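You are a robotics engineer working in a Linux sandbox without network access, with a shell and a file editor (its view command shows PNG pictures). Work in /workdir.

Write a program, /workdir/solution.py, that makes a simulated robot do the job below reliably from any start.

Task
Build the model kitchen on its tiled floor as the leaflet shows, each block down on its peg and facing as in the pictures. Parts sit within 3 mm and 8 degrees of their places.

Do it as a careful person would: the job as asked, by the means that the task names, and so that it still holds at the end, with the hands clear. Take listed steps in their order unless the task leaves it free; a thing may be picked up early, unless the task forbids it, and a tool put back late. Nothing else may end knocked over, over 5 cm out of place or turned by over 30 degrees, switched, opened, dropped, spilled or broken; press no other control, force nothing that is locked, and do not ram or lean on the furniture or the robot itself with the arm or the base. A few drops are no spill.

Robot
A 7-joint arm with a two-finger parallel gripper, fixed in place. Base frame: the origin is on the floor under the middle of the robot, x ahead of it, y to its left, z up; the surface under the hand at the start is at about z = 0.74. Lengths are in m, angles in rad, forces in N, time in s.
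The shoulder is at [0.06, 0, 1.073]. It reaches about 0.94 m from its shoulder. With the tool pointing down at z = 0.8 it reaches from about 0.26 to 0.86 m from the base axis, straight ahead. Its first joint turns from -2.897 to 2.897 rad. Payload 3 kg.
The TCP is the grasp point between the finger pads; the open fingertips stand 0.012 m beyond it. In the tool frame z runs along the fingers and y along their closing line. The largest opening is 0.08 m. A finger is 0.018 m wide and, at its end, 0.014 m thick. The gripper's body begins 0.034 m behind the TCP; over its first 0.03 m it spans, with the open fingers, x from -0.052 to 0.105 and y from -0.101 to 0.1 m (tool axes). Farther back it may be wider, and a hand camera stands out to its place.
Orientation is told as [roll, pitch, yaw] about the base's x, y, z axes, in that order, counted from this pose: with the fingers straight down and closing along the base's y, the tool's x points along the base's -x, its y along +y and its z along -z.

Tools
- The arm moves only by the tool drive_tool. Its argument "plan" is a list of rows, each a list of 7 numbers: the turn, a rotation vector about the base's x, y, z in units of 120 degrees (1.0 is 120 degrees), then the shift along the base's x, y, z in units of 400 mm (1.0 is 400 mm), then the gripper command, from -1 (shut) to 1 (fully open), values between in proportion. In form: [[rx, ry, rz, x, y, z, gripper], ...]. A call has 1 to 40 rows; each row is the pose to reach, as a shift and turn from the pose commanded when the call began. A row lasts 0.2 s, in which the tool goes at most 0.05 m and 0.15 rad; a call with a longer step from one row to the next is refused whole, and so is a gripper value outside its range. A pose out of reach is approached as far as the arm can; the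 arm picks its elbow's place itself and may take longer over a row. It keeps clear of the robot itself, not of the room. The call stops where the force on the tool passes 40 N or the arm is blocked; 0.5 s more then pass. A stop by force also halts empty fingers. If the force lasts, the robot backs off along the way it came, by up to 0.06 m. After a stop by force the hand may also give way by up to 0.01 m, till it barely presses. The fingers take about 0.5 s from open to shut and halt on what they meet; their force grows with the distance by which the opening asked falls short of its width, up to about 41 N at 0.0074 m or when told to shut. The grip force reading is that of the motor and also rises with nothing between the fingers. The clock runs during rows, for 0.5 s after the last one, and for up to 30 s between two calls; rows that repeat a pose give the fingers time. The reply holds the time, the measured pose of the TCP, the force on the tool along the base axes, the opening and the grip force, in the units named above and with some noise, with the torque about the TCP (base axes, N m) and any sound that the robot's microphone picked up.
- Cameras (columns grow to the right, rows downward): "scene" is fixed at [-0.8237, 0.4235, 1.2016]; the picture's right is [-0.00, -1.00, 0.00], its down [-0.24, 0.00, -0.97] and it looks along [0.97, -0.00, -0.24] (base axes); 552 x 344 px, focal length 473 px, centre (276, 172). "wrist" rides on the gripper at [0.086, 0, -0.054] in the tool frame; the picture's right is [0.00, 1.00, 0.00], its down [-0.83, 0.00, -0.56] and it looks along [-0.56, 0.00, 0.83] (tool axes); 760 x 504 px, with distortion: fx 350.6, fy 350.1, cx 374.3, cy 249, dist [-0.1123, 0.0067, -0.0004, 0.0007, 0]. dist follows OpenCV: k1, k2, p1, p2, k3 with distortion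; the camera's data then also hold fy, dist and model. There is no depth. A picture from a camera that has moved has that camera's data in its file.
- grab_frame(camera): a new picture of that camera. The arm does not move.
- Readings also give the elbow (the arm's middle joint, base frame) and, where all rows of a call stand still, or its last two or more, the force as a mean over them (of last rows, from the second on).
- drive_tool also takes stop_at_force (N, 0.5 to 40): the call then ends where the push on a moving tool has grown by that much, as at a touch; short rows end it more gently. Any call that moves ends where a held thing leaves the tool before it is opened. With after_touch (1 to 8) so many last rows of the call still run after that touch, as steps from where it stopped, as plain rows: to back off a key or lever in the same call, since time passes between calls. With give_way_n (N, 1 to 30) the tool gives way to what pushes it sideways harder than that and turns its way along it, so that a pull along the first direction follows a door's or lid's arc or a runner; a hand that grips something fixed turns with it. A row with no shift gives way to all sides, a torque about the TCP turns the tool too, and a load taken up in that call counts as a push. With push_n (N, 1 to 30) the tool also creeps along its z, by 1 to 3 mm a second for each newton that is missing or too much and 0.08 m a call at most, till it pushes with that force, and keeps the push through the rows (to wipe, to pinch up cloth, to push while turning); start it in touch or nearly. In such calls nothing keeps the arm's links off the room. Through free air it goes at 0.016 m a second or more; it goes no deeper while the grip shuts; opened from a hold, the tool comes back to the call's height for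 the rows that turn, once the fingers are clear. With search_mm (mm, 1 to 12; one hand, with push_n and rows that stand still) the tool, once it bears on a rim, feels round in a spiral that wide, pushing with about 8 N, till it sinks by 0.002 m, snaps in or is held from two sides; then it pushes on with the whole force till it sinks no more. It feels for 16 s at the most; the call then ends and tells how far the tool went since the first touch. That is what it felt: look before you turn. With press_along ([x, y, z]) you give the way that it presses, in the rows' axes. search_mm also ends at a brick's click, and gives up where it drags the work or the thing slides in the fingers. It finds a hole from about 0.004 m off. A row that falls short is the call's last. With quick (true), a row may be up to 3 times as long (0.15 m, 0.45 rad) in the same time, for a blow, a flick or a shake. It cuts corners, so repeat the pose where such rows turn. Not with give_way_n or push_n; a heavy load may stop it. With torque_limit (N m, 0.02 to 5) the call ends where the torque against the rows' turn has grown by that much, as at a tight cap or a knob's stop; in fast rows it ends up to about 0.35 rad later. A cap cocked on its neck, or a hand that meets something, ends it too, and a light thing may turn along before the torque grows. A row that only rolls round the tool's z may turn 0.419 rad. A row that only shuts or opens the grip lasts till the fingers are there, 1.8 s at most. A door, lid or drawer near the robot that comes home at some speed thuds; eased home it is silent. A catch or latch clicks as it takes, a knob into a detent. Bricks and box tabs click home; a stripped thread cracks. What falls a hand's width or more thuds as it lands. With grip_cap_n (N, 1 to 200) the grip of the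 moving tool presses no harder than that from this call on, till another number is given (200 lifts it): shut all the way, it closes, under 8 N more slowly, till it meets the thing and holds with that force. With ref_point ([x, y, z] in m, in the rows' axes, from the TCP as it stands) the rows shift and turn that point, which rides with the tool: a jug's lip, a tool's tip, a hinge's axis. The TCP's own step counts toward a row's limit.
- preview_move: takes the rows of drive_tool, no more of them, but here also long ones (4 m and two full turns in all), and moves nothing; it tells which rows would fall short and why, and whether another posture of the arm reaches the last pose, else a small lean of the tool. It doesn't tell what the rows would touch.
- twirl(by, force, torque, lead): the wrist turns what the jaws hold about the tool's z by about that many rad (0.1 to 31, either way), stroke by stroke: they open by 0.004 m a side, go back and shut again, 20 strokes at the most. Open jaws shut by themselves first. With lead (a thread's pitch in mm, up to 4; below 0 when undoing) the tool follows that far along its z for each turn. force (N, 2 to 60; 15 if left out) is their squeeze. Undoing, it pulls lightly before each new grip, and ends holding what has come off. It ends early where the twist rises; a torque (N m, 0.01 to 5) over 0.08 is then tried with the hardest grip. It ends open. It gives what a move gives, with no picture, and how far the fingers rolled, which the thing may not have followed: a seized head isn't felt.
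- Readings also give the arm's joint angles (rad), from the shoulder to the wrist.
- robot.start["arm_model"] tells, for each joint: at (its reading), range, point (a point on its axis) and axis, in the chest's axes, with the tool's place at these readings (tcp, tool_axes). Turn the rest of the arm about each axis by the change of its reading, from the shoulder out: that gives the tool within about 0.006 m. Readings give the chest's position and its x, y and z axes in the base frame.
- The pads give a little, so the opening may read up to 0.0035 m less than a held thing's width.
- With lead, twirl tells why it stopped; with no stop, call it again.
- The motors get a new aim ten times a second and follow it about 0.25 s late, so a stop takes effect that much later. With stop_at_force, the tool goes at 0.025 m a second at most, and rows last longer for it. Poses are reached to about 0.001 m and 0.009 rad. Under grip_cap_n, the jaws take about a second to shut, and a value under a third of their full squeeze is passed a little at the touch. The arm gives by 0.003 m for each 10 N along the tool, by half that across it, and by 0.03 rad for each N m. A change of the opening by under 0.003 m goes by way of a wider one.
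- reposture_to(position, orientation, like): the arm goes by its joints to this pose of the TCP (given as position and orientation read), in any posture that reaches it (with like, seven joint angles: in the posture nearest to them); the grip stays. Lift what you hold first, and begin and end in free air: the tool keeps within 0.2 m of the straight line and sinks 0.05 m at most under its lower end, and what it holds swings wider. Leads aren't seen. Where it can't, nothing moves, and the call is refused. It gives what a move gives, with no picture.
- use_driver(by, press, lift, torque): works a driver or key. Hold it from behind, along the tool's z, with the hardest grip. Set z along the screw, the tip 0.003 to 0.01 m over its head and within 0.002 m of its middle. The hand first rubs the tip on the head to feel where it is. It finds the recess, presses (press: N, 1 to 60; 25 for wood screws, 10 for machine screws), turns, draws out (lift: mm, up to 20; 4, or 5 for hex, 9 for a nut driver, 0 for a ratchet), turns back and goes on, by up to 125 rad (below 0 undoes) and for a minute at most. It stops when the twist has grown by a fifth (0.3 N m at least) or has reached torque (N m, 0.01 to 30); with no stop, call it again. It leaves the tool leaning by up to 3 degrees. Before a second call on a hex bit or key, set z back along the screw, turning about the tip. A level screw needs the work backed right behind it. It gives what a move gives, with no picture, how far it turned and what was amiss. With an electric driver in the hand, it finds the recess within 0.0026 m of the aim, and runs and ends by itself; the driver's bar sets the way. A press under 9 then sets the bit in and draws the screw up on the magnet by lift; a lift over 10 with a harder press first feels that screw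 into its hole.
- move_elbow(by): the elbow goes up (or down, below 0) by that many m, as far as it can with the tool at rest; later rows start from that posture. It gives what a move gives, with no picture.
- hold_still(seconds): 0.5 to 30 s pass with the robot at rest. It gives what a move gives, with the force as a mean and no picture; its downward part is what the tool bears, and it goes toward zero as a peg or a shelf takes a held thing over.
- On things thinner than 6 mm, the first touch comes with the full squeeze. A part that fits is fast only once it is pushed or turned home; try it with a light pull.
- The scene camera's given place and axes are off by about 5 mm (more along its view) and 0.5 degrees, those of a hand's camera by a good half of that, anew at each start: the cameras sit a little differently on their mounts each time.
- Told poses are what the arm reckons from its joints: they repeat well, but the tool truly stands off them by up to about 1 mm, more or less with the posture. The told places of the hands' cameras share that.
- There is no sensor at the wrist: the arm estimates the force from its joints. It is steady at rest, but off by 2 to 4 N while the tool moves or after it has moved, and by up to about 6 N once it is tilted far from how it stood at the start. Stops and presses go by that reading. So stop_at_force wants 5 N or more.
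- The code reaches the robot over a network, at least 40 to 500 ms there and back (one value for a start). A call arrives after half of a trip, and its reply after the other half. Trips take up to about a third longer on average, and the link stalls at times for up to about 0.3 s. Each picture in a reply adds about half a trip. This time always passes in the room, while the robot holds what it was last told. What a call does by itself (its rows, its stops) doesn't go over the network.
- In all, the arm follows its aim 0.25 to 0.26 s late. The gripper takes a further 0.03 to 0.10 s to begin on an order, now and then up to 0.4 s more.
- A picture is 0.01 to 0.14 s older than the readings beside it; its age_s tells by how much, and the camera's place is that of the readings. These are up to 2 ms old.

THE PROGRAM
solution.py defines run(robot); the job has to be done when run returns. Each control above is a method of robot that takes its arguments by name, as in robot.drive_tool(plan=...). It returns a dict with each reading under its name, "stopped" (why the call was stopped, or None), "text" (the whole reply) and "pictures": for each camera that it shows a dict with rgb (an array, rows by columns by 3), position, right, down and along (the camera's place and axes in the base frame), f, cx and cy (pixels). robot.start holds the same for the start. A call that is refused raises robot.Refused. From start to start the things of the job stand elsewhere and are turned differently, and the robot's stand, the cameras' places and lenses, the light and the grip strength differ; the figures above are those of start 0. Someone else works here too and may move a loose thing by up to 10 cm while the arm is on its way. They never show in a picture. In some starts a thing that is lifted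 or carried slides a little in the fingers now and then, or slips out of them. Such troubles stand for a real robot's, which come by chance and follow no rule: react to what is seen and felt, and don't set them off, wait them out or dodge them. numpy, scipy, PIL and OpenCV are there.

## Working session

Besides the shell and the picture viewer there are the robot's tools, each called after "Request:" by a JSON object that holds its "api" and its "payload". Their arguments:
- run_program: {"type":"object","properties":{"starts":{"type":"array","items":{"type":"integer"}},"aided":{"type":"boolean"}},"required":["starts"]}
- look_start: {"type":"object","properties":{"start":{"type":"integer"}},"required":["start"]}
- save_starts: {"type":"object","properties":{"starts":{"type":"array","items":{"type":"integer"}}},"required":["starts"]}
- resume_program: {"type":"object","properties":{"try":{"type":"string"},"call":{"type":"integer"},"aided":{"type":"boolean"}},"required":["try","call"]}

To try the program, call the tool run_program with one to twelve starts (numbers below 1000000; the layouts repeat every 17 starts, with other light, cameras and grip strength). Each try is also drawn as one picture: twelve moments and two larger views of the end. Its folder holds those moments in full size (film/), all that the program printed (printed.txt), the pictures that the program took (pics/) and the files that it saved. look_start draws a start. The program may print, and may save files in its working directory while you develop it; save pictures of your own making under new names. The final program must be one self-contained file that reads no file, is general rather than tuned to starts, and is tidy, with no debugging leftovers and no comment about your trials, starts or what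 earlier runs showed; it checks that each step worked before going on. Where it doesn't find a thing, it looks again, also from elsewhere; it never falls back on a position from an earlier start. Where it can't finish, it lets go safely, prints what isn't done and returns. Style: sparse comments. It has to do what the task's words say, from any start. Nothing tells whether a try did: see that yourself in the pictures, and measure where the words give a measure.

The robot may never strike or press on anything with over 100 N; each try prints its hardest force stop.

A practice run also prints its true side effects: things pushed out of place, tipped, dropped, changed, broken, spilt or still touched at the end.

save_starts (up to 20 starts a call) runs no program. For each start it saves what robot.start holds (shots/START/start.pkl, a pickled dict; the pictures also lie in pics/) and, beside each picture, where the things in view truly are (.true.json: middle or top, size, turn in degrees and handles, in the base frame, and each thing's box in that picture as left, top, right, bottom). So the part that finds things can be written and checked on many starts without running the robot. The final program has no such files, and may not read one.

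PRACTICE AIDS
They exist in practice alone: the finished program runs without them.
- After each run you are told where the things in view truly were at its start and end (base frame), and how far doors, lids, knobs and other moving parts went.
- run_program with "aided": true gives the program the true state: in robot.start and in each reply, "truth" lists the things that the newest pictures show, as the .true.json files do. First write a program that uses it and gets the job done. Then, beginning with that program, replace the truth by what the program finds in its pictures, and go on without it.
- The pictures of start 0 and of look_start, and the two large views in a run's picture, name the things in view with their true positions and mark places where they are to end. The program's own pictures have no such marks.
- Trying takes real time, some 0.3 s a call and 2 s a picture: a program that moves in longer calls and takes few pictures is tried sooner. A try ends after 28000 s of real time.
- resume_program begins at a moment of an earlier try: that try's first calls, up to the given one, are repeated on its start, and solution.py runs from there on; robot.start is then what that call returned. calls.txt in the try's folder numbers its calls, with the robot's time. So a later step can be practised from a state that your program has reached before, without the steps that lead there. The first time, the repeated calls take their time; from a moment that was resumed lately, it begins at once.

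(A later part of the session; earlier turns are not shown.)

Request:
{"api": "run_program", "payload": {"starts": [102,110,111,114,115,116,117,118,106,103,107,109], "aided": false}}

```text
start 102: the program ran to its end; ended at 1504 s after 623 calls; force stops 0; side effects: none; picture: runs/037_start102/film.png
truly, at the start (base frame, m): model floor middle [0.437, 0.338, 0.76], turned -45.0 degrees; wide drawer block middle [0.128, 0.647, 0.779], turned 165.0 degrees; hob worktop block middle [0.169, 0.429, 0.757], turned -75.0 degrees; splashback block middle [0.413, 0.72, 0.76], turned -111.0 degrees; cooker hood block middle [0.257, 0.742, 0.775], turned -52.0 degrees; low drawer block middle [0.346, 0.228, 0.765], turned -149.0 degrees; double oven block middle [0.334, 0.784, 0.778], turned 89.0 degrees; top cupboard block middle [0.194, 0.725, 0.772], turned -27.0 degrees; tall larder block middle [0.639, 0.094, 0.823], turned -76.0 degrees; low drawer block middle [0.24, 0.489, 0.769], turned -178.0 degrees; coffee machine block middle [0.319, 0.506, 0.788], turned 33.0 degrees; top cupboard block middle [0.442, 0.561, 0.772], turned -171.0 degrees; tall larder block middle [0.713, 0.059, 0.823], turned 73.0 degrees; tall fridge block middle [0.626, -0.019, 0.823], turned -149.0 degrees; island unit block middle [0.762, -0.005, 0.774], turned -45.0 degrees; island unit block middle [0.866, 0.232, 0.773], turned 122.0 degrees
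truly, at the end (base frame, m): model floor middle [0.437, 0.338, 0.76], turned -45.0 degrees; wide drawer block middle [0.496, 0.367, 0.794], turned -45.0 degrees; hob worktop block middle [0.496, 0.367, 0.825], turned -45.0 degrees; splashback block middle [0.505, 0.376, 0.847], turned 135.0 degrees; cooker hood block middle [0.503, 0.373, 0.886], turned -45.0 degrees; low drawer block middle [0.455, 0.407, 0.784], turned -45.0 degrees; double oven block middle [0.455, 0.407, 0.836], turned -45.0 degrees; top cupboard block middle [0.537, 0.327, 0.89], turned -45.0 degrees; tall larder block middle [0.398, 0.466, 0.838], turned -45.0 degrees; low drawer block middle [0.536, 0.327, 0.784], turned -45.0 degrees; coffee machine block middle [0.537, 0.327, 0.836], turned -45.0 degrees; top cupboard block middle [0.455, 0.408, 0.89], turned -45.0 degrees; tall larder block middle [0.564, 0.298, 0.838], turned -45.0 degrees; tall fridge block middle [0.426, 0.436, 0.838], turned -45.0 degrees; island unit block middle [0.416, 0.287, 0.793], turned -45.0 degrees; island unit block middle [0.38, 0.324, 0.793], turned -45.0 degrees
Trying again: the island unit was not gripped as planned.
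Trying again: the scale lies otherwise than it seemed.
Trying again: the scale is not where it was.
The kitchen is built.

start 110: the program ran to its end; ended at 1371 s after 566 calls; force stops 0; side effects: none; picture: runs/037_start110/film.png
truly, at the start (base frame, m): model floor middle [0.402, 0.303, 0.76], turned -45.0 degrees; wide drawer block middle [0.088, 0.549, 0.779], turned 120.0 degrees; hob worktop block middle [0.223, 0.474, 0.758], turned -59.0 degrees; splashback block middle [0.07, 0.408, 0.747], turned 154.0 degrees; cooker hood block middle [0.101, 0.671, 0.771], turned 147.0 degrees; low drawer block middle [0.202, 0.297, 0.759], turned 45.0 degrees; double oven block middle [0.114, 0.744, 0.76], turned -25.0 degrees; top cupboard block middle [0.304, 0.755, 0.762], turned -73.0 degrees; tall larder block middle [0.583, 0.08, 0.823], turned -155.0 degrees; low drawer block middle [0.343, 0.545, 0.769], turned -106.0 degrees; coffee machine block middle [0.198, 0.775, 0.778], turned -108.0 degrees; top cupboard block middle [0.197, 0.388, 0.772], turned 144.0 degrees; tall larder block middle [0.675, 0.163, 0.823], turned -52.0 degrees; tall fridge block middle [0.663, -0.033, 0.823], turned 9.0 degrees; island unit block middle [0.775, 0.129, 0.778], turned -70.0 degrees; island unit block middle [0.697, 0.06, 0.778], turned 89.0 degrees
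truly, at the end (base frame, m): model floor middle [0.402, 0.303, 0.76], turned -45.0 degrees; wide drawer block middle [0.46, 0.332, 0.794], turned -45.0 degrees; hob worktop block middle [0.461, 0.332, 0.825], turned -45.0 degrees; splashback block middle [0.47, 0.341, 0.847], turned 135.0 degrees; cooker hood block middle [0.466, 0.338, 0.886], turned -45.0 degrees; low drawer block middle [0.5, 0.291, 0.784], turned -45.0 degrees; double oven block middle [0.42, 0.371, 0.836], turned -45.0 degrees; top cupboard block middle [0.501, 0.291, 0.89], turned -45.0 degrees; tall larder block middle [0.529, 0.263, 0.838], turned -45.0 degrees; low drawer block middle [0.42, 0.372, 0.784], turned -45.0 degrees; coffee machine block middle [0.501, 0.291, 0.836], turned -45.0 degrees; top cupboard block middle [0.42, 0.372, 0.89], turned -45.0 degrees; tall larder block middle [0.362, 0.43, 0.838], turned -45.0 degrees; tall fridge block middle [0.391, 0.401, 0.838], turned -45.0 degrees; island unit block middle [0.381, 0.252, 0.793], turned -45.0 degrees; island unit block middle [0.345, 0.289, 0.793], turned -45.0 degrees
Trying again: the cupboard is not where it was.
The kitchen is built.

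start 111: the program ran to its end; ended at 1941 s after 853 calls; force stops 0; side effects: none; picture: runs/037_start111/film.png
truly, at the start (base frame, m): model floor middle [0.472, 0.232, 0.76], turned -45.0 degrees; wide drawer block middle [0.346, 0.503, 0.779], turned -50.0 degrees; hob worktop block middle [0.265, 0.443, 0.758], turned 137.0 degrees; splashback block middle [0.264, 0.22, 0.747], turned 164.0 degrees; cooker hood block middle [0.39, 0.674, 0.765], turned 135.0 degrees; low drawer block middle [0.445, 0.619, 0.759], turned 75.0 degrees; double oven block middle [0.417, 0.549, 0.788], turned -153.0 degrees; top cupboard block middle [0.233, 0.58, 0.772], turned -58.0 degrees; tall larder block middle [0.878, 0.273, 0.76], turned 142.0 degrees; low drawer block middle [0.149, 0.405, 0.769], turned 4.0 degrees; coffee machine block middle [0.173, 0.518, 0.788], turned 144.0 degrees; top cupboard block middle [0.461, 0.436, 0.772], turned 55.0 degrees; tall larder block middle [0.537, 0.016, 0.823], turned -45.0 degrees; tall fridge block middle [0.822, -0.002, 0.823], turned 74.0 degrees; island unit block middle [0.654, -0.086, 0.778], turned 130.0 degrees; island unit block middle [0.637, 0.006, 0.778], turned -44.0 degrees
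truly, at the end (base frame, m): model floor middle [0.472, 0.232, 0.76], turned -45.0 degrees; wide drawer block middle [0.531, 0.261, 0.794], turned -45.0 degrees; hob worktop block middle [0.53, 0.261, 0.825], turned -45.0 degrees; splashback block middle [0.539, 0.27, 0.847], turned 134.0 degrees; cooker hood block middle [0.536, 0.268, 0.886], turned -46.0 degrees; low drawer block middle [0.49, 0.301, 0.784], turned -45.0 degrees; double oven block middle [0.49, 0.302, 0.836], turned -45.0 degrees; top cupboard block middle [0.571, 0.221, 0.89], turned -45.0 degrees; tall larder block middle [0.6, 0.192, 0.838], turned -45.0 degrees; low drawer block middle [0.571, 0.221, 0.784], turned -45.0 degrees; coffee machine block middle [0.571, 0.221, 0.836], turned -45.0 degrees; top cupboard block middle [0.49, 0.301, 0.89], turned -45.0 degrees; tall larder block middle [0.432, 0.359, 0.838], turned -45.0 degrees; tall fridge block middle [0.462, 0.33, 0.838], turned -45.0 degrees; island unit block middle [0.452, 0.181, 0.793], turned -45.0 degrees; island unit block middle [0.416, 0.217, 0.793], turned -45.0 degrees
Trying again: the cupboard is no longer where it was.
Trying again: the splashback slipped out of the fingers.
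Trying again: the splashback slipped out of the fingers.
Trying again: the island unit slipped out of the fingers.
The kitchen is built.

start 114: the program ran to its end; ended at 2747 s after 1194 calls; force stops 0; side effects: model cooker on the floor; picture: runs/037_start114/film.png
truly, at the start (base frame, m): model floor middle [0.366, 0.338, 0.76], turned -45.0 degrees; wide drawer block middle [0.158, 0.448, 0.779], turned -50.0 degrees; hob worktop block middle [0.006, 0.567, 0.758], turned -30.0 degrees; splashback block middle [0.148, 0.638, 0.77], turned -101.0 degrees; cooker hood block middle [0.366, 0.549, 0.775], turned 24.0 degrees; low drawer block middle [0.132, 0.73, 0.769], turned 97.0 degrees; double oven block middle [0.243, 0.638, 0.788], turned -161.0 degrees; top cupboard block middle [0.354, 0.709, 0.762], turned -178.0 degrees; tall larder block middle [0.619, 0.355, 0.823], turned 87.0 degrees; low drawer block middle [0.075, 0.475, 0.769], turned -56.0 degrees; coffee machine block middle [0.174, 0.526, 0.788], turned 5.0 degrees; top cupboard block middle [0.247, 0.78, 0.762], turned 41.0 degrees; tall larder block middle [0.659, 0.195, 0.823], turned 39.0 degrees; tall fridge block middle [0.646, 0.275, 0.823], turned 65.0 degrees; island unit block middle [0.745, 0.296, 0.768], turned 21.0 degrees; island unit block middle [0.53, 0.209, 0.778], turned 122.0 degrees
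truly, at the end (base frame, m): model floor middle [0.366, 0.338, 0.76], turned -45.0 degrees; wide drawer block middle [0.422, 0.349, 0.798], turned -33.0 degrees; hob worktop block middle [0.417, 0.342, 0.828], turned -33.0 degrees; splashback block middle [0.457, 0.279, 0.772], turned 142.0 degrees; cooker hood block middle [0.374, 0.26, 0.776], turned -47.0 degrees; low drawer block middle [0.55, 0.374, 0.77], turned -32.0 degrees; double oven block middle [0.345, 0.347, 0.785], turned -39.0 degrees; top cupboard block middle [0.347, 0.475, 0.788], turned 45.0 degrees; tall larder block middle [0.619, 0.355, 0.823], turned 87.0 degrees; low drawer block middle [0.384, 0.408, 0.784], turned -47.0 degrees; coffee machine block middle [0.574, 0.302, 0.776], turned -133.0 degrees; top cupboard block middle [0.247, 0.78, 0.762], turned 41.0 degrees; tall larder block middle [0.659, 0.195, 0.823], turned 39.0 degrees; tall fridge block middle [0.646, 0.275, 0.823], turned 65.0 degrees; island unit block middle [0.745, 0.296, 0.768], turned 21.0 degrees; island unit block middle [0.534, 0.206, 0.778], turned 111.0 degrees
Trying again: the island top slipped out of the fingers.
Trying again: the cupboard did not go down.
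Trying again: the cupboard did not go down.
Trying again: the cupboard did not go down.
Trying again: the kitchen is not where it was.
Trying again: the kitchen is not where it was.
Trying again: the kitchen is not where it was.
Trying again: the kitchen is not where it was.
Trying again: the cupboard slipped out of the fingers.
Trying again: the kitchen is not where it was.
Trying again: the kitchen is not where it was.
Trying again: the cupboard slipped out of the fingers.
Trying again: the cupboard slipped out of the fingers.
Trying again: the kitchen is not where it was.
Trying again: the kitchen is not where it was.
Trying again: the kitchen is not where it was.
Trying again: the kitchen is not where it was.
Trying again: the kitchen is not where it was.
Trying again: the kitchen is not where it was.
Trying again: the kitchen is not where it was.
Trying again: the kitchen is not where it was.
Trying again: the cupboard slipped out of the fingers.
Trying again: the kitchen is not where it was.
Trying again: the kitchen is not where it was.
Trying again: the kitchen is not where it was.
Trying again: the kitchen is not where it was.
Stopped: too much went wrong. Not in place: cupboard, cupboard, fridge, larder, larder, island unit, island unit, island unit, island top, tap, scale.

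start 115: the program ran to its end; ended at 1299 s after 628 calls; force stops 1, the hardest at 40 N; side effects: none; picture: runs/037_start115/film.png
truly, at the start (base frame, m): model floor middle [0.435, 0.264, 0.76], turned -45.0 degrees; wide drawer block middle [0.248, 0.397, 0.779], turned -59.0 degrees; hob worktop block middle [0.211, 0.583, 0.758], turned 29.0 degrees; splashback block middle [0.294, 0.627, 0.77], turned 23.0 degrees; cooker hood block middle [0.347, 0.695, 0.765], turned -8.0 degrees; low drawer block middle [0.39, 0.497, 0.769], turned -34.0 degrees; double oven block middle [0.108, 0.657, 0.76], turned 53.0 degrees; top cupboard block middle [0.23, 0.729, 0.762], turned -128.0 degrees; tall larder block middle [0.681, 0.266, 0.823], turned 14.0 degrees; low drawer block middle [0.254, 0.492, 0.769], turned -133.0 degrees; coffee machine block middle [0.41, 0.641, 0.778], turned 10.0 degrees; top cupboard block middle [0.448, 0.467, 0.772], turned 19.0 degrees; tall larder block middle [0.528, 0.005, 0.823], turned -171.0 degrees; tall fridge block middle [0.758, 0.151, 0.823], turned 50.0 degrees; island unit block middle [0.719, 0.032, 0.778], turned 147.0 degrees; island unit block middle [0.866, 0.19, 0.768], turned -112.0 degrees
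truly, at the end (base frame, m): model floor middle [0.435, 0.264, 0.76], turned -45.0 degrees; wide drawer block middle [0.494, 0.293, 0.794], turned -45.0 degrees; hob worktop block middle [0.494, 0.294, 0.825], turned -45.0 degrees; splashback block middle [0.503, 0.303, 0.847], turned -45.0 degrees; cooker hood block middle [0.501, 0.3, 0.886], turned -45.0 degrees; low drawer block middle [0.453, 0.333, 0.784], turned -45.0 degrees; double oven block middle [0.453, 0.333, 0.836], turned -45.0 degrees; top cupboard block middle [0.533, 0.253, 0.89], turned -45.0 degrees; tall larder block middle [0.395, 0.392, 0.838], turned -45.0 degrees; low drawer block middle [0.534, 0.253, 0.784], turned -45.0 degrees; coffee machine block middle [0.533, 0.253, 0.836], turned -45.0 degrees; top cupboard block middle [0.454, 0.333, 0.89], turned -45.0 degrees; tall larder block middle [0.562, 0.224, 0.838], turned -45.0 degrees; tall fridge block middle [0.424, 0.362, 0.838], turned -45.0 degrees; island unit block middle [0.342, 0.286, 0.793], turned -45.0 degrees; island unit block middle [0.378, 0.25, 0.793], turned -45.0 degrees
Trying again: the arm did not get where it was sent.
Trying again: the island top has turned in the fingers.
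Trying again: the arm did not get where it was sent.
Trying again: the oven is not where it was.
The kitchen is built.

start 116: the program ran to its end; ended at 1888 s after 768 calls; force stops 0; side effects: none; picture: runs/037_start116/film.png
truly, at the start (base frame, m): model floor middle [0.455, 0.37, 0.76], turned -44.0 degrees; wide drawer block middle [0.255, 0.448, 0.779], turned -158.0 degrees; hob worktop block middle [0.144, 0.667, 0.758], turned -139.0 degrees; splashback block middle [0.192, 0.595, 0.77], turned -99.0 degrees; cooker hood block middle [0.341, 0.712, 0.775], turned -5.0 degrees; low drawer block middle [0.46, 0.715, 0.759], turned 124.0 degrees; double oven block middle [0.176, 0.496, 0.788], turned 140.0 degrees; top cupboard block middle [0.255, 0.645, 0.772], turned -109.0 degrees; tall larder block middle [0.759, 0.056, 0.823], turned 55.0 degrees; low drawer block middle [0.195, 0.781, 0.764], turned -131.0 degrees; coffee machine block middle [0.265, 0.749, 0.788], turned 72.0 degrees; top cupboard block middle [0.412, 0.796, 0.762], turned 36.0 degrees; tall larder block middle [0.662, 0.39, 0.823], turned 178.0 degrees; tall fridge block middle [0.932, 0.08, 0.76], turned -73.0 degrees; island unit block middle [0.606, 0.185, 0.778], turned 54.0 degrees; island unit block middle [0.794, 0.141, 0.778], turned 29.0 degrees
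truly, at the end (base frame, m): model floor middle [0.455, 0.37, 0.76], turned -44.0 degrees; wide drawer block middle [0.513, 0.4, 0.794], turned -44.0 degrees; hob worktop block middle [0.513, 0.4, 0.825], turned -44.0 degrees; splashback block middle [0.522, 0.409, 0.847], turned 136.0 degrees; cooker hood block middle [0.52, 0.406, 0.886], turned -43.0 degrees; low drawer block middle [0.471, 0.44, 0.784], turned -44.0 degrees; double oven block middle [0.471, 0.44, 0.836], turned -44.0 degrees; top cupboard block middle [0.471, 0.439, 0.89], turned -44.0 degrees; tall larder block middle [0.584, 0.333, 0.838], turned -43.0 degrees; low drawer block middle [0.554, 0.361, 0.784], turned -44.0 degrees; coffee machine block middle [0.554, 0.361, 0.836], turned -44.0 degrees; top cupboard block middle [0.553, 0.361, 0.89], turned -43.0 degrees; tall larder block middle [0.412, 0.496, 0.838], turned -43.0 degrees; tall fridge block middle [0.441, 0.468, 0.838], turned -44.0 degrees; island unit block middle [0.398, 0.354, 0.793], turned -43.0 degrees; island unit block middle [0.361, 0.389, 0.793], turned -44.0 degrees
Trying again: the hood is no longer where it was.
Trying again: the scale lies otherwise than it seemed.
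The kitchen is built.

start 117: the program ran to its end; ended at 1576 s after 660 calls; force stops 0; side effects: none; picture: runs/037_start117/film.png
truly, at the start (base frame, m): model floor middle [0.366, 0.409, 0.76], turned -45.0 degrees; wide drawer block middle [0.323, 0.771, 0.769], turned -38.0 degrees; hob worktop block middle [0.081, 0.567, 0.758], turned 54.0 degrees; splashback block middle [0.402, 0.675, 0.76], turned 136.0 degrees; cooker hood block middle [0.064, 0.669, 0.775], turned -61.0 degrees; low drawer block middle [0.112, 0.467, 0.766], turned -9.0 degrees; double oven block middle [0.183, 0.834, 0.788], turned -16.0 degrees; top cupboard block middle [0.092, 0.806, 0.762], turned -52.0 degrees; tall larder block middle [0.75, 0.117, 0.813], turned 121.0 degrees; low drawer block middle [0.367, 0.622, 0.769], turned 72.0 degrees; coffee machine block middle [0.313, 0.665, 0.788], turned 19.0 degrees; top cupboard block middle [0.228, 0.658, 0.772], turned 71.0 degrees; tall larder block middle [0.806, 0.405, 0.76], turned -128.0 degrees; tall fridge block middle [0.516, 0.136, 0.823], turned 19.0 degrees; island unit block middle [0.662, 0.418, 0.775], turned 103.0 degrees; island unit block middle [0.463, 0.183, 0.778], turned 21.0 degrees
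truly, at the end (base frame, m): model floor middle [0.366, 0.409, 0.76], turned -45.0 degrees; wide drawer block middle [0.425, 0.438, 0.794], turned -45.0 degrees; hob worktop block middle [0.425, 0.438, 0.825], turned -45.0 degrees; splashback block middle [0.434, 0.447, 0.847], turned -45.0 degrees; cooker hood block middle [0.431, 0.445, 0.886], turned -45.0 degrees; low drawer block middle [0.465, 0.398, 0.784], turned -45.0 degrees; double oven block middle [0.384, 0.479, 0.836], turned -45.0 degrees; top cupboard block middle [0.466, 0.398, 0.89], turned -45.0 degrees; tall larder block middle [0.494, 0.368, 0.838], turned -45.0 degrees; low drawer block middle [0.384, 0.478, 0.784], turned -45.0 degrees; coffee machine block middle [0.466, 0.398, 0.836], turned -45.0 degrees; top cupboard block middle [0.384, 0.479, 0.89], turned -45.0 degrees; tall larder block middle [0.327, 0.536, 0.838], turned -45.0 degrees; tall fridge block middle [0.355, 0.507, 0.838], turned -45.0 degrees; island unit block middle [0.31, 0.395, 0.793], turned -45.0 degrees; island unit block middle [0.274, 0.431, 0.793], turned -45.0 degrees
Trying again: the low drawer slid too far in the fingers.
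Trying again: the low drawer slid too far in the fingers.
Trying again: the cupboard was not gripped as planned.
Trying again: the island top slipped out of the fingers.
The kitchen is built.

start 118: the program ran to its end; ended at 541 s after 170 calls; force stops 0; side effects: none; picture: runs/037_start118/film.png
truly, at the start (base frame, m): model floor middle [0.472, 0.303, 0.76], turned -45.0 degrees; wide drawer block middle [0.246, 0.375, 0.779], turned 37.0 degrees; hob worktop block middle [0.12, 0.503, 0.758], turned 157.0 degrees; splashback block middle [0.182, 0.459, 0.77], turned 72.0 degrees; cooker hood block middle [0.469, 0.638, 0.751], turned 128.0 degrees; low drawer block middle [0.385, 0.719, 0.759], turned 90.0 degrees; double oven block middle [0.316, 0.548, 0.788], turned -117.0 degrees; top cupboard block middle [0.162, 0.648, 0.769], turned 89.0 degrees; tall larder block middle [0.588, 0.087, 0.823], turned -47.0 degrees; low drawer block middle [0.405, 0.507, 0.769], turned -90.0 degrees; coffee machine block middle [0.316, 0.661, 0.788], turned 128.0 degrees; top cupboard block middle [0.225, 0.725, 0.767], turned -84.0 degrees; tall larder block middle [0.815, 0.012, 0.823], turned -101.0 degrees; tall fridge block middle [0.877, 0.238, 0.813], turned 2.0 degrees; island unit block middle [0.668, 0.322, 0.778], turned -93.0 degrees; island unit block middle [0.673, -0.03, 0.778], turned -109.0 degrees
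truly, at the end (base frame, m): model floor middle [0.472, 0.303, 0.76], turned -45.0 degrees; wide drawer block middle [0.246, 0.375, 0.779], turned 37.0 degrees; hob worktop block middle [0.12, 0.503, 0.758], turned 157.0 degrees; splashback block middle [0.182, 0.459, 0.77], turned 72.0 degrees; cooker hood block middle [0.469, 0.638, 0.751], turned 128.0 degrees; low drawer block middle [0.385, 0.719, 0.759], turned 90.0 degrees; double oven block middle [0.316, 0.548, 0.788], turned -117.0 degrees; top cupboard block middle [0.162, 0.648, 0.769], turned 89.0 degrees; tall larder block middle [0.588, 0.087, 0.823], turned -47.0 degrees; low drawer block middle [0.405, 0.507, 0.769], turned -90.0 degrees; coffee machine block middle [0.316, 0.661, 0.788], turned 128.0 degrees; top cupboard block middle [0.225, 0.725, 0.767], turned -84.0 degrees; tall larder block middle [0.815, 0.012, 0.823], turned -101.0 degrees; tall fridge block middle [0.877, 0.238, 0.813], turned 2.0 degrees; island unit block middle [0.668, 0.322, 0.778], turned -93.0 degrees; island unit block middle [0.673, -0.03, 0.778], turned -109.0 degrees
Stopped: the wide drawer was not found. Not in place: wide drawer, low drawer, low drawer, hob, splashback, hood, oven, coffee machine, cupboard, cupboard, fridge, larder, larder, island unit, island unit, island unit, island top, tap, scale.

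start 106: the program ran to its end; ended at 1771 s after 802 calls; force stops 0; side effects: none; picture: runs/037_start106/film.png
truly, at the start (base frame, m): model floor middle [0.402, 0.373, 0.76], turned -45.0 degrees; wide drawer block middle [0.223, 0.663, 0.779], turned -67.0 degrees; hob worktop block middle [0.436, 0.612, 0.758], turned -27.0 degrees; splashback block middle [0.146, 0.792, 0.747], turned 52.0 degrees; cooker hood block middle [0.209, 0.488, 0.775], turned -35.0 degrees; low drawer block middle [0.219, 0.556, 0.769], turned 22.0 degrees; double oven block middle [0.245, 0.844, 0.783], turned -44.0 degrees; top cupboard block middle [0.342, 0.677, 0.772], turned -106.0 degrees; tall larder block middle [0.852, 0.329, 0.76], turned 57.0 degrees; low drawer block middle [0.11, 0.704, 0.769], turned 115.0 degrees; coffee machine block middle [0.094, 0.616, 0.788], turned 116.0 degrees; top cupboard block middle [0.319, 0.79, 0.762], turned -140.0 degrees; tall larder block middle [0.734, 0.411, 0.81], turned -145.0 degrees; tall fridge block middle [0.806, -0.003, 0.76], turned 140.0 degrees; island unit block middle [0.788, 0.313, 0.768], turned -122.0 degrees; island unit block middle [0.624, 0.049, 0.778], turned 172.0 degrees
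truly, at the end (base frame, m): model floor middle [0.402, 0.373, 0.76], turned -45.0 degrees; wide drawer block middle [0.46, 0.403, 0.794], turned -45.0 degrees; hob worktop block middle [0.46, 0.403, 0.825], turned -45.0 degrees; splashback block middle [0.469, 0.412, 0.847], turned -45.0 degrees; cooker hood block middle [0.467, 0.409, 0.886], turned -45.0 degrees; low drawer block middle [0.42, 0.443, 0.784], turned -45.0 degrees; double oven block middle [0.42, 0.443, 0.836], turned -45.0 degrees; top cupboard block middle [0.42, 0.443, 0.89], turned -46.0 degrees; tall larder block middle [0.529, 0.333, 0.838], turned -45.0 degrees; low drawer block middle [0.501, 0.362, 0.784], turned -45.0 degrees; coffee machine block middle [0.501, 0.362, 0.836], turned -45.0 degrees; top cupboard block middle [0.502, 0.362, 0.89], turned -44.0 degrees; tall larder block middle [0.362, 0.501, 0.838], turned -45.0 degrees; tall fridge block middle [0.39, 0.472, 0.838], turned -45.0 degrees; island unit block middle [0.309, 0.395, 0.793], turned -45.0 degrees; island unit block middle [0.381, 0.323, 0.793], turned -46.0 degrees
Trying again: the splashback slipped out of the fingers.
Trying again: the splashback slipped out of the fingers.
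Trying again: the island unit slipped out of the fingers.
Trying again: the scale slipped out of the fingers.
The kitchen is built.

start 103: the program ran to its end; ended at 1327 s after 604 calls; force stops 0; side effects: none; picture: runs/037_start103/film.png
truly, at the start (base frame, m): model floor middle [0.505, 0.333, 0.76], turned -46.0 degrees; wide drawer block middle [0.307, 0.477, 0.779], turned 6.0 degrees; hob worktop block middle [0.181, 0.635, 0.758], turned 47.0 degrees; splashback block middle [0.551, 0.537, 0.77], turned -64.0 degrees; cooker hood block middle [0.227, 0.424, 0.772], turned -112.0 degrees; low drawer block middle [0.49, 0.671, 0.764], turned 26.0 degrees; double oven block middle [0.131, 0.572, 0.788], turned 96.0 degrees; top cupboard block middle [0.234, 0.604, 0.772], turned -152.0 degrees; tall larder block middle [0.861, 0.336, 0.813], turned -83.0 degrees; low drawer block middle [0.236, 0.73, 0.765], turned 12.0 degrees; coffee machine block middle [0.325, 0.769, 0.788], turned -151.0 degrees; top cupboard block middle [0.413, 0.579, 0.772], turned -144.0 degrees; tall larder block middle [0.708, 0.123, 0.823], turned 148.0 degrees; tall fridge block middle [0.652, 0.176, 0.823], turned 140.0 degrees; island unit block middle [0.749, 0.039, 0.778], turned -53.0 degrees; island unit block middle [0.686, -0.008, 0.778], turned 85.0 degrees
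truly, at the end (base frame, m): model floor middle [0.505, 0.333, 0.76], turned -46.0 degrees; wide drawer block middle [0.564, 0.361, 0.794], turned -45.0 degrees; hob worktop block middle [0.564, 0.361, 0.825], turned -46.0 degrees; splashback block middle [0.573, 0.371, 0.847], turned 134.0 degrees; cooker hood block middle [0.57, 0.368, 0.886], turned -46.0 degrees; low drawer block middle [0.524, 0.402, 0.784], turned -45.0 degrees; double oven block middle [0.524, 0.402, 0.836], turned -45.0 degrees; top cupboard block middle [0.603, 0.32, 0.89], turned -46.0 degrees; tall larder block middle [0.467, 0.461, 0.838], turned -46.0 degrees; low drawer block middle [0.604, 0.32, 0.784], turned -46.0 degrees; coffee machine block middle [0.604, 0.32, 0.836], turned -46.0 degrees; top cupboard block middle [0.524, 0.402, 0.89], turned -46.0 degrees; tall larder block middle [0.632, 0.291, 0.838], turned -46.0 degrees; tall fridge block middle [0.496, 0.432, 0.838], turned -46.0 degrees; island unit block middle [0.448, 0.319, 0.793], turned -46.0 degrees; island unit block middle [0.413, 0.356, 0.793], turned -46.0 degrees
The kitchen is built.

start 107: the program ran to its end; ended at 1494 s after 685 calls; force stops 0; side effects: none; picture: runs/037_start107/film.png
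truly, at the start (base frame, m): model floor middle [0.402, 0.373, 0.76], turned -45.0 degrees; wide drawer block middle [0.186, 0.663, 0.779], turned 134.0 degrees; hob worktop block middle [0.088, 0.641, 0.758], turned -148.0 degrees; splashback block middle [0.349, 0.74, 0.76], turned -32.0 degrees; cooker hood block middle [0.317, 0.554, 0.775], turned -10.0 degrees; low drawer block middle [0.084, 0.548, 0.769], turned 43.0 degrees; double oven block middle [0.168, 0.523, 0.788], turned -32.0 degrees; top cupboard block middle [0.028, 0.59, 0.772], turned 146.0 degrees; tall larder block middle [0.788, 0.315, 0.813], turned -29.0 degrees; low drawer block middle [0.114, 0.758, 0.765], turned 69.0 degrees; coffee machine block middle [0.222, 0.806, 0.788], turned 79.0 degrees; top cupboard block middle [0.415, 0.686, 0.768], turned -143.0 degrees; tall larder block middle [0.763, 0.19, 0.823], turned -22.0 degrees; tall fridge block middle [0.612, 0.027, 0.823], turned 87.0 degrees; island unit block middle [0.597, 0.204, 0.778], turned 120.0 degrees; island unit block middle [0.755, 0.373, 0.768], turned -142.0 degrees
truly, at the end (base frame, m): model floor middle [0.402, 0.373, 0.76], turned -45.0 degrees; wide drawer block middle [0.46, 0.403, 0.794], turned -45.0 degrees; hob worktop block middle [0.461, 0.403, 0.825], turned -45.0 degrees; splashback block middle [0.47, 0.412, 0.847], turned -45.0 degrees; cooker hood block middle [0.467, 0.409, 0.886], turned -45.0 degrees; low drawer block middle [0.42, 0.443, 0.784], turned -45.0 degrees; double oven block middle [0.42, 0.442, 0.836], turned -45.0 degrees; top cupboard block middle [0.501, 0.363, 0.89], turned -45.0 degrees; tall larder block middle [0.362, 0.501, 0.838], turned -45.0 degrees; low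 drawer block middle [0.501, 0.362, 0.784], turned -45.0 degrees; coffee machine block middle [0.501, 0.363, 0.836], turned -45.0 degrees; top cupboard block middle [0.42, 0.442, 0.89], turned -46.0 degrees; tall larder block middle [0.529, 0.333, 0.838], turned -45.0 degrees; tall fridge block middle [0.391, 0.472, 0.838], turned -45.0 degrees; island unit block middle [0.309, 0.396, 0.793], turned -45.0 degrees; island unit block middle [0.345, 0.359, 0.793], turned -45.0 degrees
Trying again: the coffee machine slipped out of the fingers.
Trying again: the larder slid too far in the fingers.
The kitchen is built.

start 109: the program ran to its end; ended at 1921 s after 777 calls; force stops 0; side effects: none; picture: runs/037_start109/film.png
truly, at the start (base frame, m): model floor middle [0.472, 0.303, 0.76], turned -45.0 degrees; wide drawer block middle [0.298, 0.415, 0.779], turned -145.0 degrees; hob worktop block middle [0.115, 0.511, 0.758], turned -174.0 degrees; splashback block middle [0.215, 0.696, 0.768], turned -77.0 degrees; cooker hood block middle [0.295, 0.531, 0.775], turned 170.0 degrees; low drawer block middle [0.491, 0.526, 0.769], turned 122.0 degrees; double oven block middle [0.441, 0.703, 0.76], turned 165.0 degrees; top cupboard block middle [0.315, 0.728, 0.772], turned -96.0 degrees; tall larder block middle [0.668, 0.011, 0.823], turned 75.0 degrees; low drawer block middle [0.272, 0.777, 0.759], turned -144.0 degrees; coffee machine block middle [0.378, 0.513, 0.788], turned -45.0 degrees; top cupboard block middle [0.194, 0.45, 0.772], turned -116.0 degrees; tall larder block middle [0.824, 0.04, 0.823], turned 158.0 degrees; tall fridge block middle [0.808, 0.129, 0.823], turned 142.0 degrees; island unit block middle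 [0.732, -0.05, 0.778], turned -60.0 degrees; island unit block middle [0.841, 0.281, 0.768], turned -100.0 degrees
truly, at the end (base frame, m): model floor middle [0.472, 0.303, 0.76], turned -45.0 degrees; wide drawer block middle [0.531, 0.332, 0.794], turned -45.0 degrees; hob worktop block middle [0.532, 0.332, 0.825], turned -45.0 degrees; splashback block middle [0.541, 0.341, 0.847], turned -45.0 degrees; cooker hood block middle [0.538, 0.338, 0.886], turned -45.0 degrees; low drawer block middle [0.49, 0.372, 0.784], turned -45.0 degrees; double oven block middle [0.49, 0.372, 0.836], turned -45.0 degrees; top cupboard block middle [0.572, 0.292, 0.89], turned -45.0 degrees; tall larder block middle [0.432, 0.43, 0.838], turned -45.0 degrees; low drawer block middle [0.571, 0.292, 0.784], turned -45.0 degrees; coffee machine block middle [0.572, 0.292, 0.836], turned -45.0 degrees; top cupboard block middle [0.49, 0.372, 0.89], turned -45.0 degrees; tall larder block middle [0.6, 0.263, 0.838], turned -45.0 degrees; tall fridge block middle [0.461, 0.401, 0.838], turned -45.0 degrees; island unit block middle [0.452, 0.253, 0.793], turned -45.0 degrees; island unit block middle [0.416, 0.288, 0.793], turned -45.0 degrees
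Trying again: the low drawer could not be reached.
Trying again: the larder slipped out of the fingers.
Trying again: the island unit is no longer where it was.
The kitchen is built.
```

View /workdir/runs/037_start118/film.png

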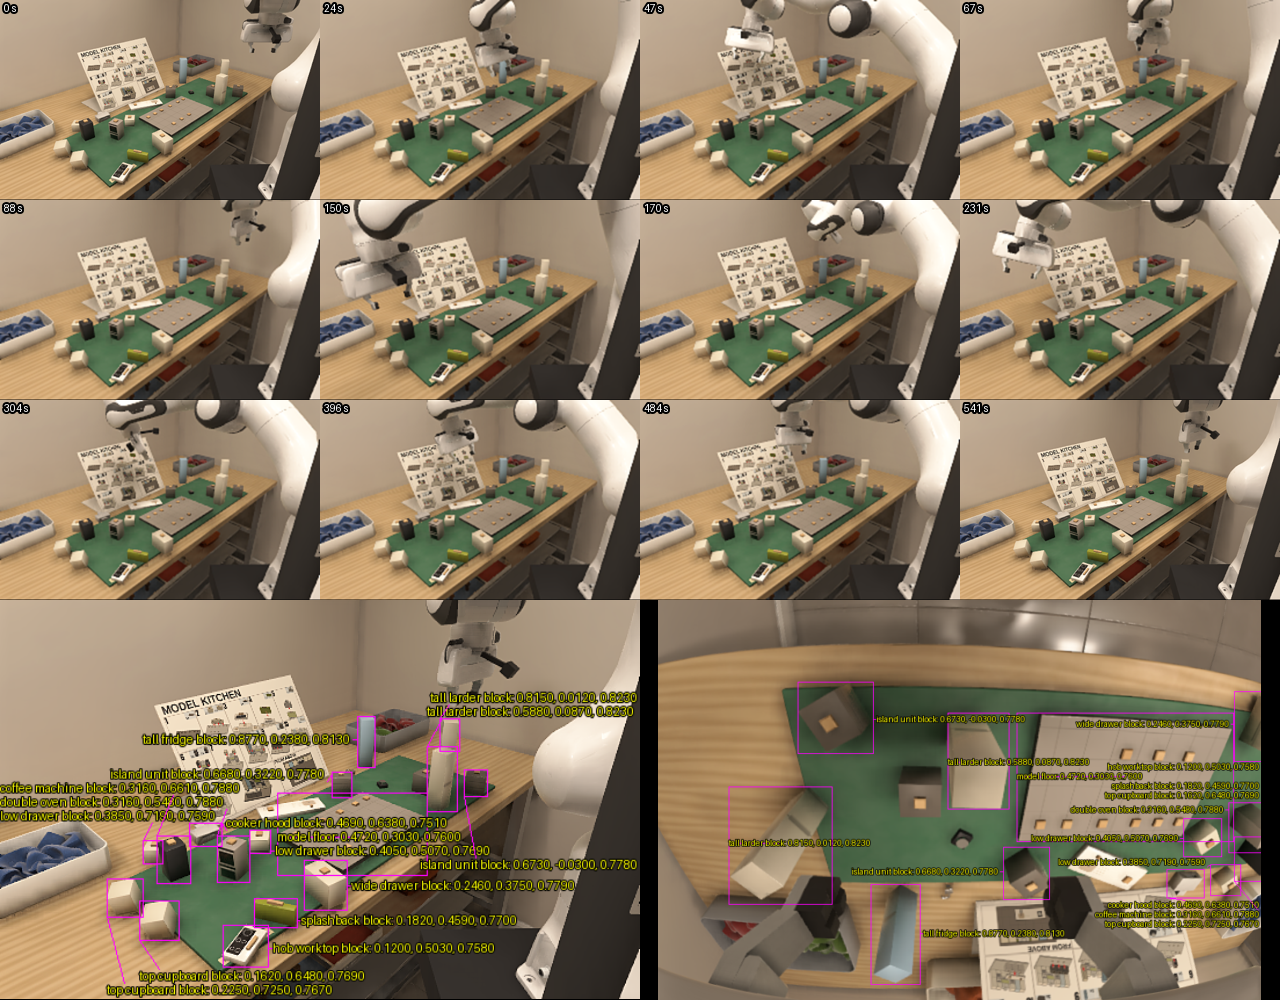

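```bash
cd /workdir; ls runs/037_start118 runs/037_start118/pics | head -20; ls runs/037_start118/pics | wc -l; cat dev/stress.py; cat src/25_bench.py
```

```text
runs/037_start118:
calls.txt
film
film.png
pics
printed.txt
solution.py

runs/037_start118/pics:
000_scene.json
000_scene.png
000_wrist.json
000_wrist.png
002_wrist.json
002_wrist.png
005_wrist.json
005_wrist.png
009_wrist.json
009_wrist.png
012_wrist.json
172
exec(open('dev/runlib.py').read())
RUNS={int(n.split('start')[1])%17:n for n in ['033_start%d'%s for s in (68,70,71,72,74,76,77,78,79,80,81)]+['024_start%d'%s for s in (52,56,58,65,66,67)]}
CAMS=dict(hot=(.21,-.21,172),dark=(.02,-.05,72),same=None,cold=(-.02,-.02,175))
cam=CAMS[os.environ.get('CAM','hot')]
for s in map(int,sys.argv[1:]):
    t0=time.time(); R=Run(RUNS[s%17]); g=R.L['grey']; gain=np.ones(3)
    if cam:
        G=np.exp(g[2]); gain=((cam[2]+6)*np.exp([cam[0],0,cam[1]])-6)/(G*np.exp([g[0],0,g[1]])-6)
    def view(n):
        p=load_pic(R.files[n-1]); p['rgb']=np.uint8(np.clip(p['rgb']*gain+np.random.default_rng(n).normal(0,2,p['rgb'].shape),0,255))
        return View(p,np.eye(4),fingers(R.states[n]['width']).moved(inverse(R.L['camera'])))
    k=next(n for n in R.states if R.states[n]['floor'] is not None)-5
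    floor,clarity=find_floor(view(k),BENCH_HEIGHT-TABLE_LEVEL); V=[view(n) for n in range(k+1,k+5)]
    floor,mount=calibrate(V,floor); grey=floor_grey(V,floor); V+=[view(n) for n in range(k+5,k+19)]
    for v in V: v.grey=grey; v.T=v.told@mount
    sc=Scene(); sc.bench=b=Bench(V[:4],floor,np.array([.06,0,1.07])); b.find_leaflet(V); b.find_surroundings(V)
    S=Scout(None,sc); S.surveys=1; S.update(V,*WHOLE_BENCH)
    n=next((n for n in range(19,min(60,len(R.states))) if len(R.states[n]['parts'])>=19),None) or 33; ref=R.scene(n).parts
    bad=[f'{p.kind.name}' for p in sc.parts if min([np.linalg.norm(p.centre-q.centre) for q in ref if q.kind is p.kind]+[1])>.008]
    low=sorted((round(float(rate(p,V,sc.occluders(p))),2),p.kind.name[:9]) for p in sc.parts if p.kind not in SMALL)[:3]
    print(s%17,f'{time.time()-t0:.0f}s clarity {clarity:.2f} floor {distance(floor,R.states[k+5]["floor"])*1000:.1f} frame {distance(b.frame,R.bench.frame)*1000:.0f} trays {len(b.trays)} missing',[k.name for k in sc.missing()],'odd',bad,low,flush=True)


# ---------------------------------------------------------------- the bench

FLOOR_OUTLINE = Outline(FLOOR, 0.005, TILE_LINES)


def find_floor(view, level):
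    """The pose of the tiled floor, from the pattern of its orange pegs, and how clearly its faintest pegs show."""
    cell = 0.003
    axis = np.arange(-0.45, 0.45, cell)
    frame = pose(p=view.on_level(view.centre, level + 0.005)[0])
    colours, seen = view.flattened(frame, axis, axis)
    warmth = tint(colours) @ np.float32([1, -1, 0])
    spots = np.clip(cv2.GaussianBlur(warmth, (0, 0), 1.3) - ndimage.maximum_filter(
        cv2.GaussianBlur(warmth, (0, 0), 1.0), footprint=np.abs(np.hypot(*np.mgrid[-7:8, -7:8]) - 6.3) < 0.5), 0, 0.25)
    spots = np.pad(cv2.dilate(spots * seen, np.ones((3, 3))) + cv2.GaussianBlur(spots * seen, (0, 0), 1.2), 50)
    pegs, n, best = np.column_stack([FLOOR_PEGS, np.zeros(9)]) * MM, len(axis), (-1, None, None)
    for yaw in np.radians(np.arange(0, 360, 2)):
        values = np.array([spots[i:i + n, j:j + n] for i, j, _ in np.rint(pegs @ turn_z(yaw).T / cell).astype(int) + 50])
        i, j = np.unravel_index(values.sum(0).argmax(), (n, n))
        if values[:, i, j].sum() > best[0]:
            best = values[:, i, j].sum(), np.sort(values[:, i, j])[1], frame @ pose(turn_z(yaw), (axis[i], axis[j], -0.005))
    return best[2], best[1]


def calibrate(views, floor):
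    """Finds the camera's error on its mount together with the floor's pose; the views are corrected."""
    mount, total = inverse(views[0].told) @ views[0].T, np.zeros(12)
    play = np.r_[0.02, 0.02, 0.01, 1e-4, 1e-4, 0.1, np.full(3, 0.005), np.full(3, 0.008)]
    for reach in (10, 7, 5, 3, 2, 2):
        rows = []
        for view in views:
            index = FLOOR_OUTLINE.visible(view, floor)[0]
            J, offset, strength = edge_rows(FLOOR_OUTLINE, floor, view, index, reach, floor[:3, 3])
            about_eye = J[:, 3:] + np.cross(floor[:3, 3] - view.eye, J[:, :3])
            rows.append((np.hstack([J, -J[:, :3] @ view.T[:3, :3], -about_eye @ view.T[:3, :3]]), offset, strength))
        step = robust_step(*(np.concatenate(column) for column in zip(*rows)), 0.4 * reach, (3 / play) ** 2, -total)
        floor, mount, total = twisted(floor, step[:6], floor[:3, 3]), mount @ pose(turn(step[9:]), step[6:9]), total + step
        for view in views:
            view.T = view.told @ mount
    return floor, mount


def floor_grey(views, floor):
    points = apply(floor, grid(np.arange(-0.13, 0.13, 0.01), np.arange(-0.08, 0.08, 0.01), [0.0]).reshape(-1, 3))
    pixels = [(view, view.project(points)) for view in views]
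    return np.median(np.concatenate([tint(view.colours(uv))[view.shows(uv)] for view, uv in pixels]), axis=0)


def share(views, points, classes):
    """For each point, the share of the pictures showing it in which it falls on these classes of pixel."""
    cover = np.array([view.lookup(view.cover, view.project(points)) for view in views])
    return np.isin(cover, classes).sum(0) / np.maximum((cover != HIDDEN).sum(0), 1)


def bounding_box(points, low, high):
    """The smallest upright box round some points of the plane; its x runs along its longer side."""
    centre, size, angle = cv2.minAreaRect(np.float32(points))
    T = pose(turn_z(math.radians(angle + 90 * (size[1] > size[0]))), (*centre, (low + high) / 2))
    return Boxes(T, (max(size) / 2, min(size) / 2, (high - low) / 2))


class Bench:
    """The things that stay in place. Its frame lies on the mat, with x along the bench and y away from the robot."""

    def __init__(self, views, floor, shoulder):
        axis = np.arange(-0.7, 0.7, 0.004)
        cells = grid(axis, axis, [MAT_LEVEL])[:, :, 0]
        green = ndimage.binary_opening(share(views, apply(floor, cells), [MAT]) > 0.3, iterations=2)
        labels = ndimage.label(green | (np.abs(cells[..., :2]) < FLOOR.halves[0, :2] + 0.03).all(2))[0]
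        green &= labels == labels[len(axis) // 2, len(axis) // 2]
        T = floor @ bounding_box(cells[green][:, :2], MAT_LEVEL, MAT_LEVEL).poses[0]
        T = T @ pose(turn_z(math.pi * (T[:3, 1] @ (T[:3, 3] - shoulder) < 0)))
        play = np.array([0.02, 0.02, 1e-5, 1e-5, 1e-5, 0.03])
        self.frame = fit(Outline(WORK_MAT, 0.01), T, views, reaches=(16, 10, 6, 4, 3), play=play)
        self.mat = WORK_MAT.moved(self.frame)
        self.floor, self.leaflet, self.trays = floor, Boxes(), Boxes()
        self.table = Boxes.spanning(block(2000, 1200, -60, -10, y=380)).moved(self.frame)

    def fixtures(self):
        return FLOOR.moved(self.floor) + self.mat + self.table + self.leaflet + self.trays

    def backdrop(self):
        """The fixtures that are neither wood nor mat."""
        return self.leaflet + self.trays + FLOOR[:1].grown(-0.002).moved(self.floor)

    def occluders(self):
        return self.backdrop() + (self.mat + self.table).grown(-0.001)

    def level(self, points, margin=0.0, parts=()):
        """The height of the ground or of the built parts under each point, with all these wider by a margin."""
        grounds = (self.mat + self.tops(parts)).grown(margin * (1 - UP))
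        heights = grounds.poses[:, 2, 3:] + grounds.halves[:, 2:]

        def highest(some):
            under = (np.abs(grounds.local(some)[..., :2]) <= grounds.halves[:, None, :2]).all(2)
            return np.where(under, heights, self.floor[2, 3] + TABLE_LEVEL).max(0)

        return in_batches(highest, points)

    def tops(self, parts):
        """The floor and the bodies of the built parts."""
        return FLOOR[:1].moved(self.floor) + join(part.kind.body.moved(part.T) for part in parts if part.slot)

    def find_leaflet(self, views):
        """The leaflet leans back behind the mat; the space behind it counts as solid."""
        places = grid(np.arange(-0.3, 0.3, 0.006), np.arange(0.1, 0.32, 0.005), [-0.003]).reshape(-1, 3)
        poses = self.frame @ pose(turn([-math.pi / 6, 0, 0]), places) @ LEAFLET.poses[0]
        score = functools.partial(rough_score, LEAFLET.halves[0], views)
        poses, scores = climb(score, LEAFLET.halves[0], poses[np.argsort(-score(poses))[:8]], (0.004, 0.015))
        T = fit(Outline(Boxes(np.eye(4), LEAFLET.halves), 0.008), poses[scores.argmax()], views, reaches=(16, 10, 6, 4, 3, 2))
        self.leaflet = Boxes(T @ pose(p=(0, 0.12, 0)), LEAFLET.halves + (0, 0.12, 0))

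    def find_surroundings(self, views):
        """The table's front and ends, and the trays: wide things that hide the wood behind the mat."""
        xs, ys = np.arange(-1.0, 1.0, 0.005), np.arange(-0.35, 0.5, 0.005)
        cells = grid(xs, ys, [TABLE_LEVEL - MAT_LEVEL])[:, :, 0]
        bare = ndimage.binary_opening(share(views, apply(self.frame, cells), [WOOD, MAT]) > 0.5, iterations=3)
        front = ys[np.argmax(bare[np.abs(xs) < 0.4].mean(0) > 0.5)]
        left, right = xs[bare[:, (ys > 0) & (ys < 0.2)].mean(1) > 0.5][[0, -1]]
        self.table = Boxes.spanning(np.array([left, right, front, 0.6, -0.06, -0.01]) / MM).moved(self.frame)
        taken = share(views, apply(self.frame, cells + TRAY_HEIGHT * UP), [THING]) > 0.8
        taken &= ~ndimage.binary_erosion(bare) & np.outer((xs > left + 0.01) & (xs < right - 0.01), ys > 0.1)
        beside = np.abs(self.leaflet.local(apply(self.frame, cells.reshape(-1, 3)))[0, :, 0]) > LEAFLET.halves[0, 0] + 0.1
        taken = ndimage.binary_fill_holes(taken) & beside.reshape(taken.shape)
        labels, n = ndimage.label(ndimage.binary_opening(taken, np.ones((17, 17))))
        trays = join(bounding_box(cells[labels == k + 1][:, :2], -0.01, TRAY_HEIGHT - 0.01) for k in range(n))
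        self.trays = trays.grown(0.003).moved(self.frame)
```

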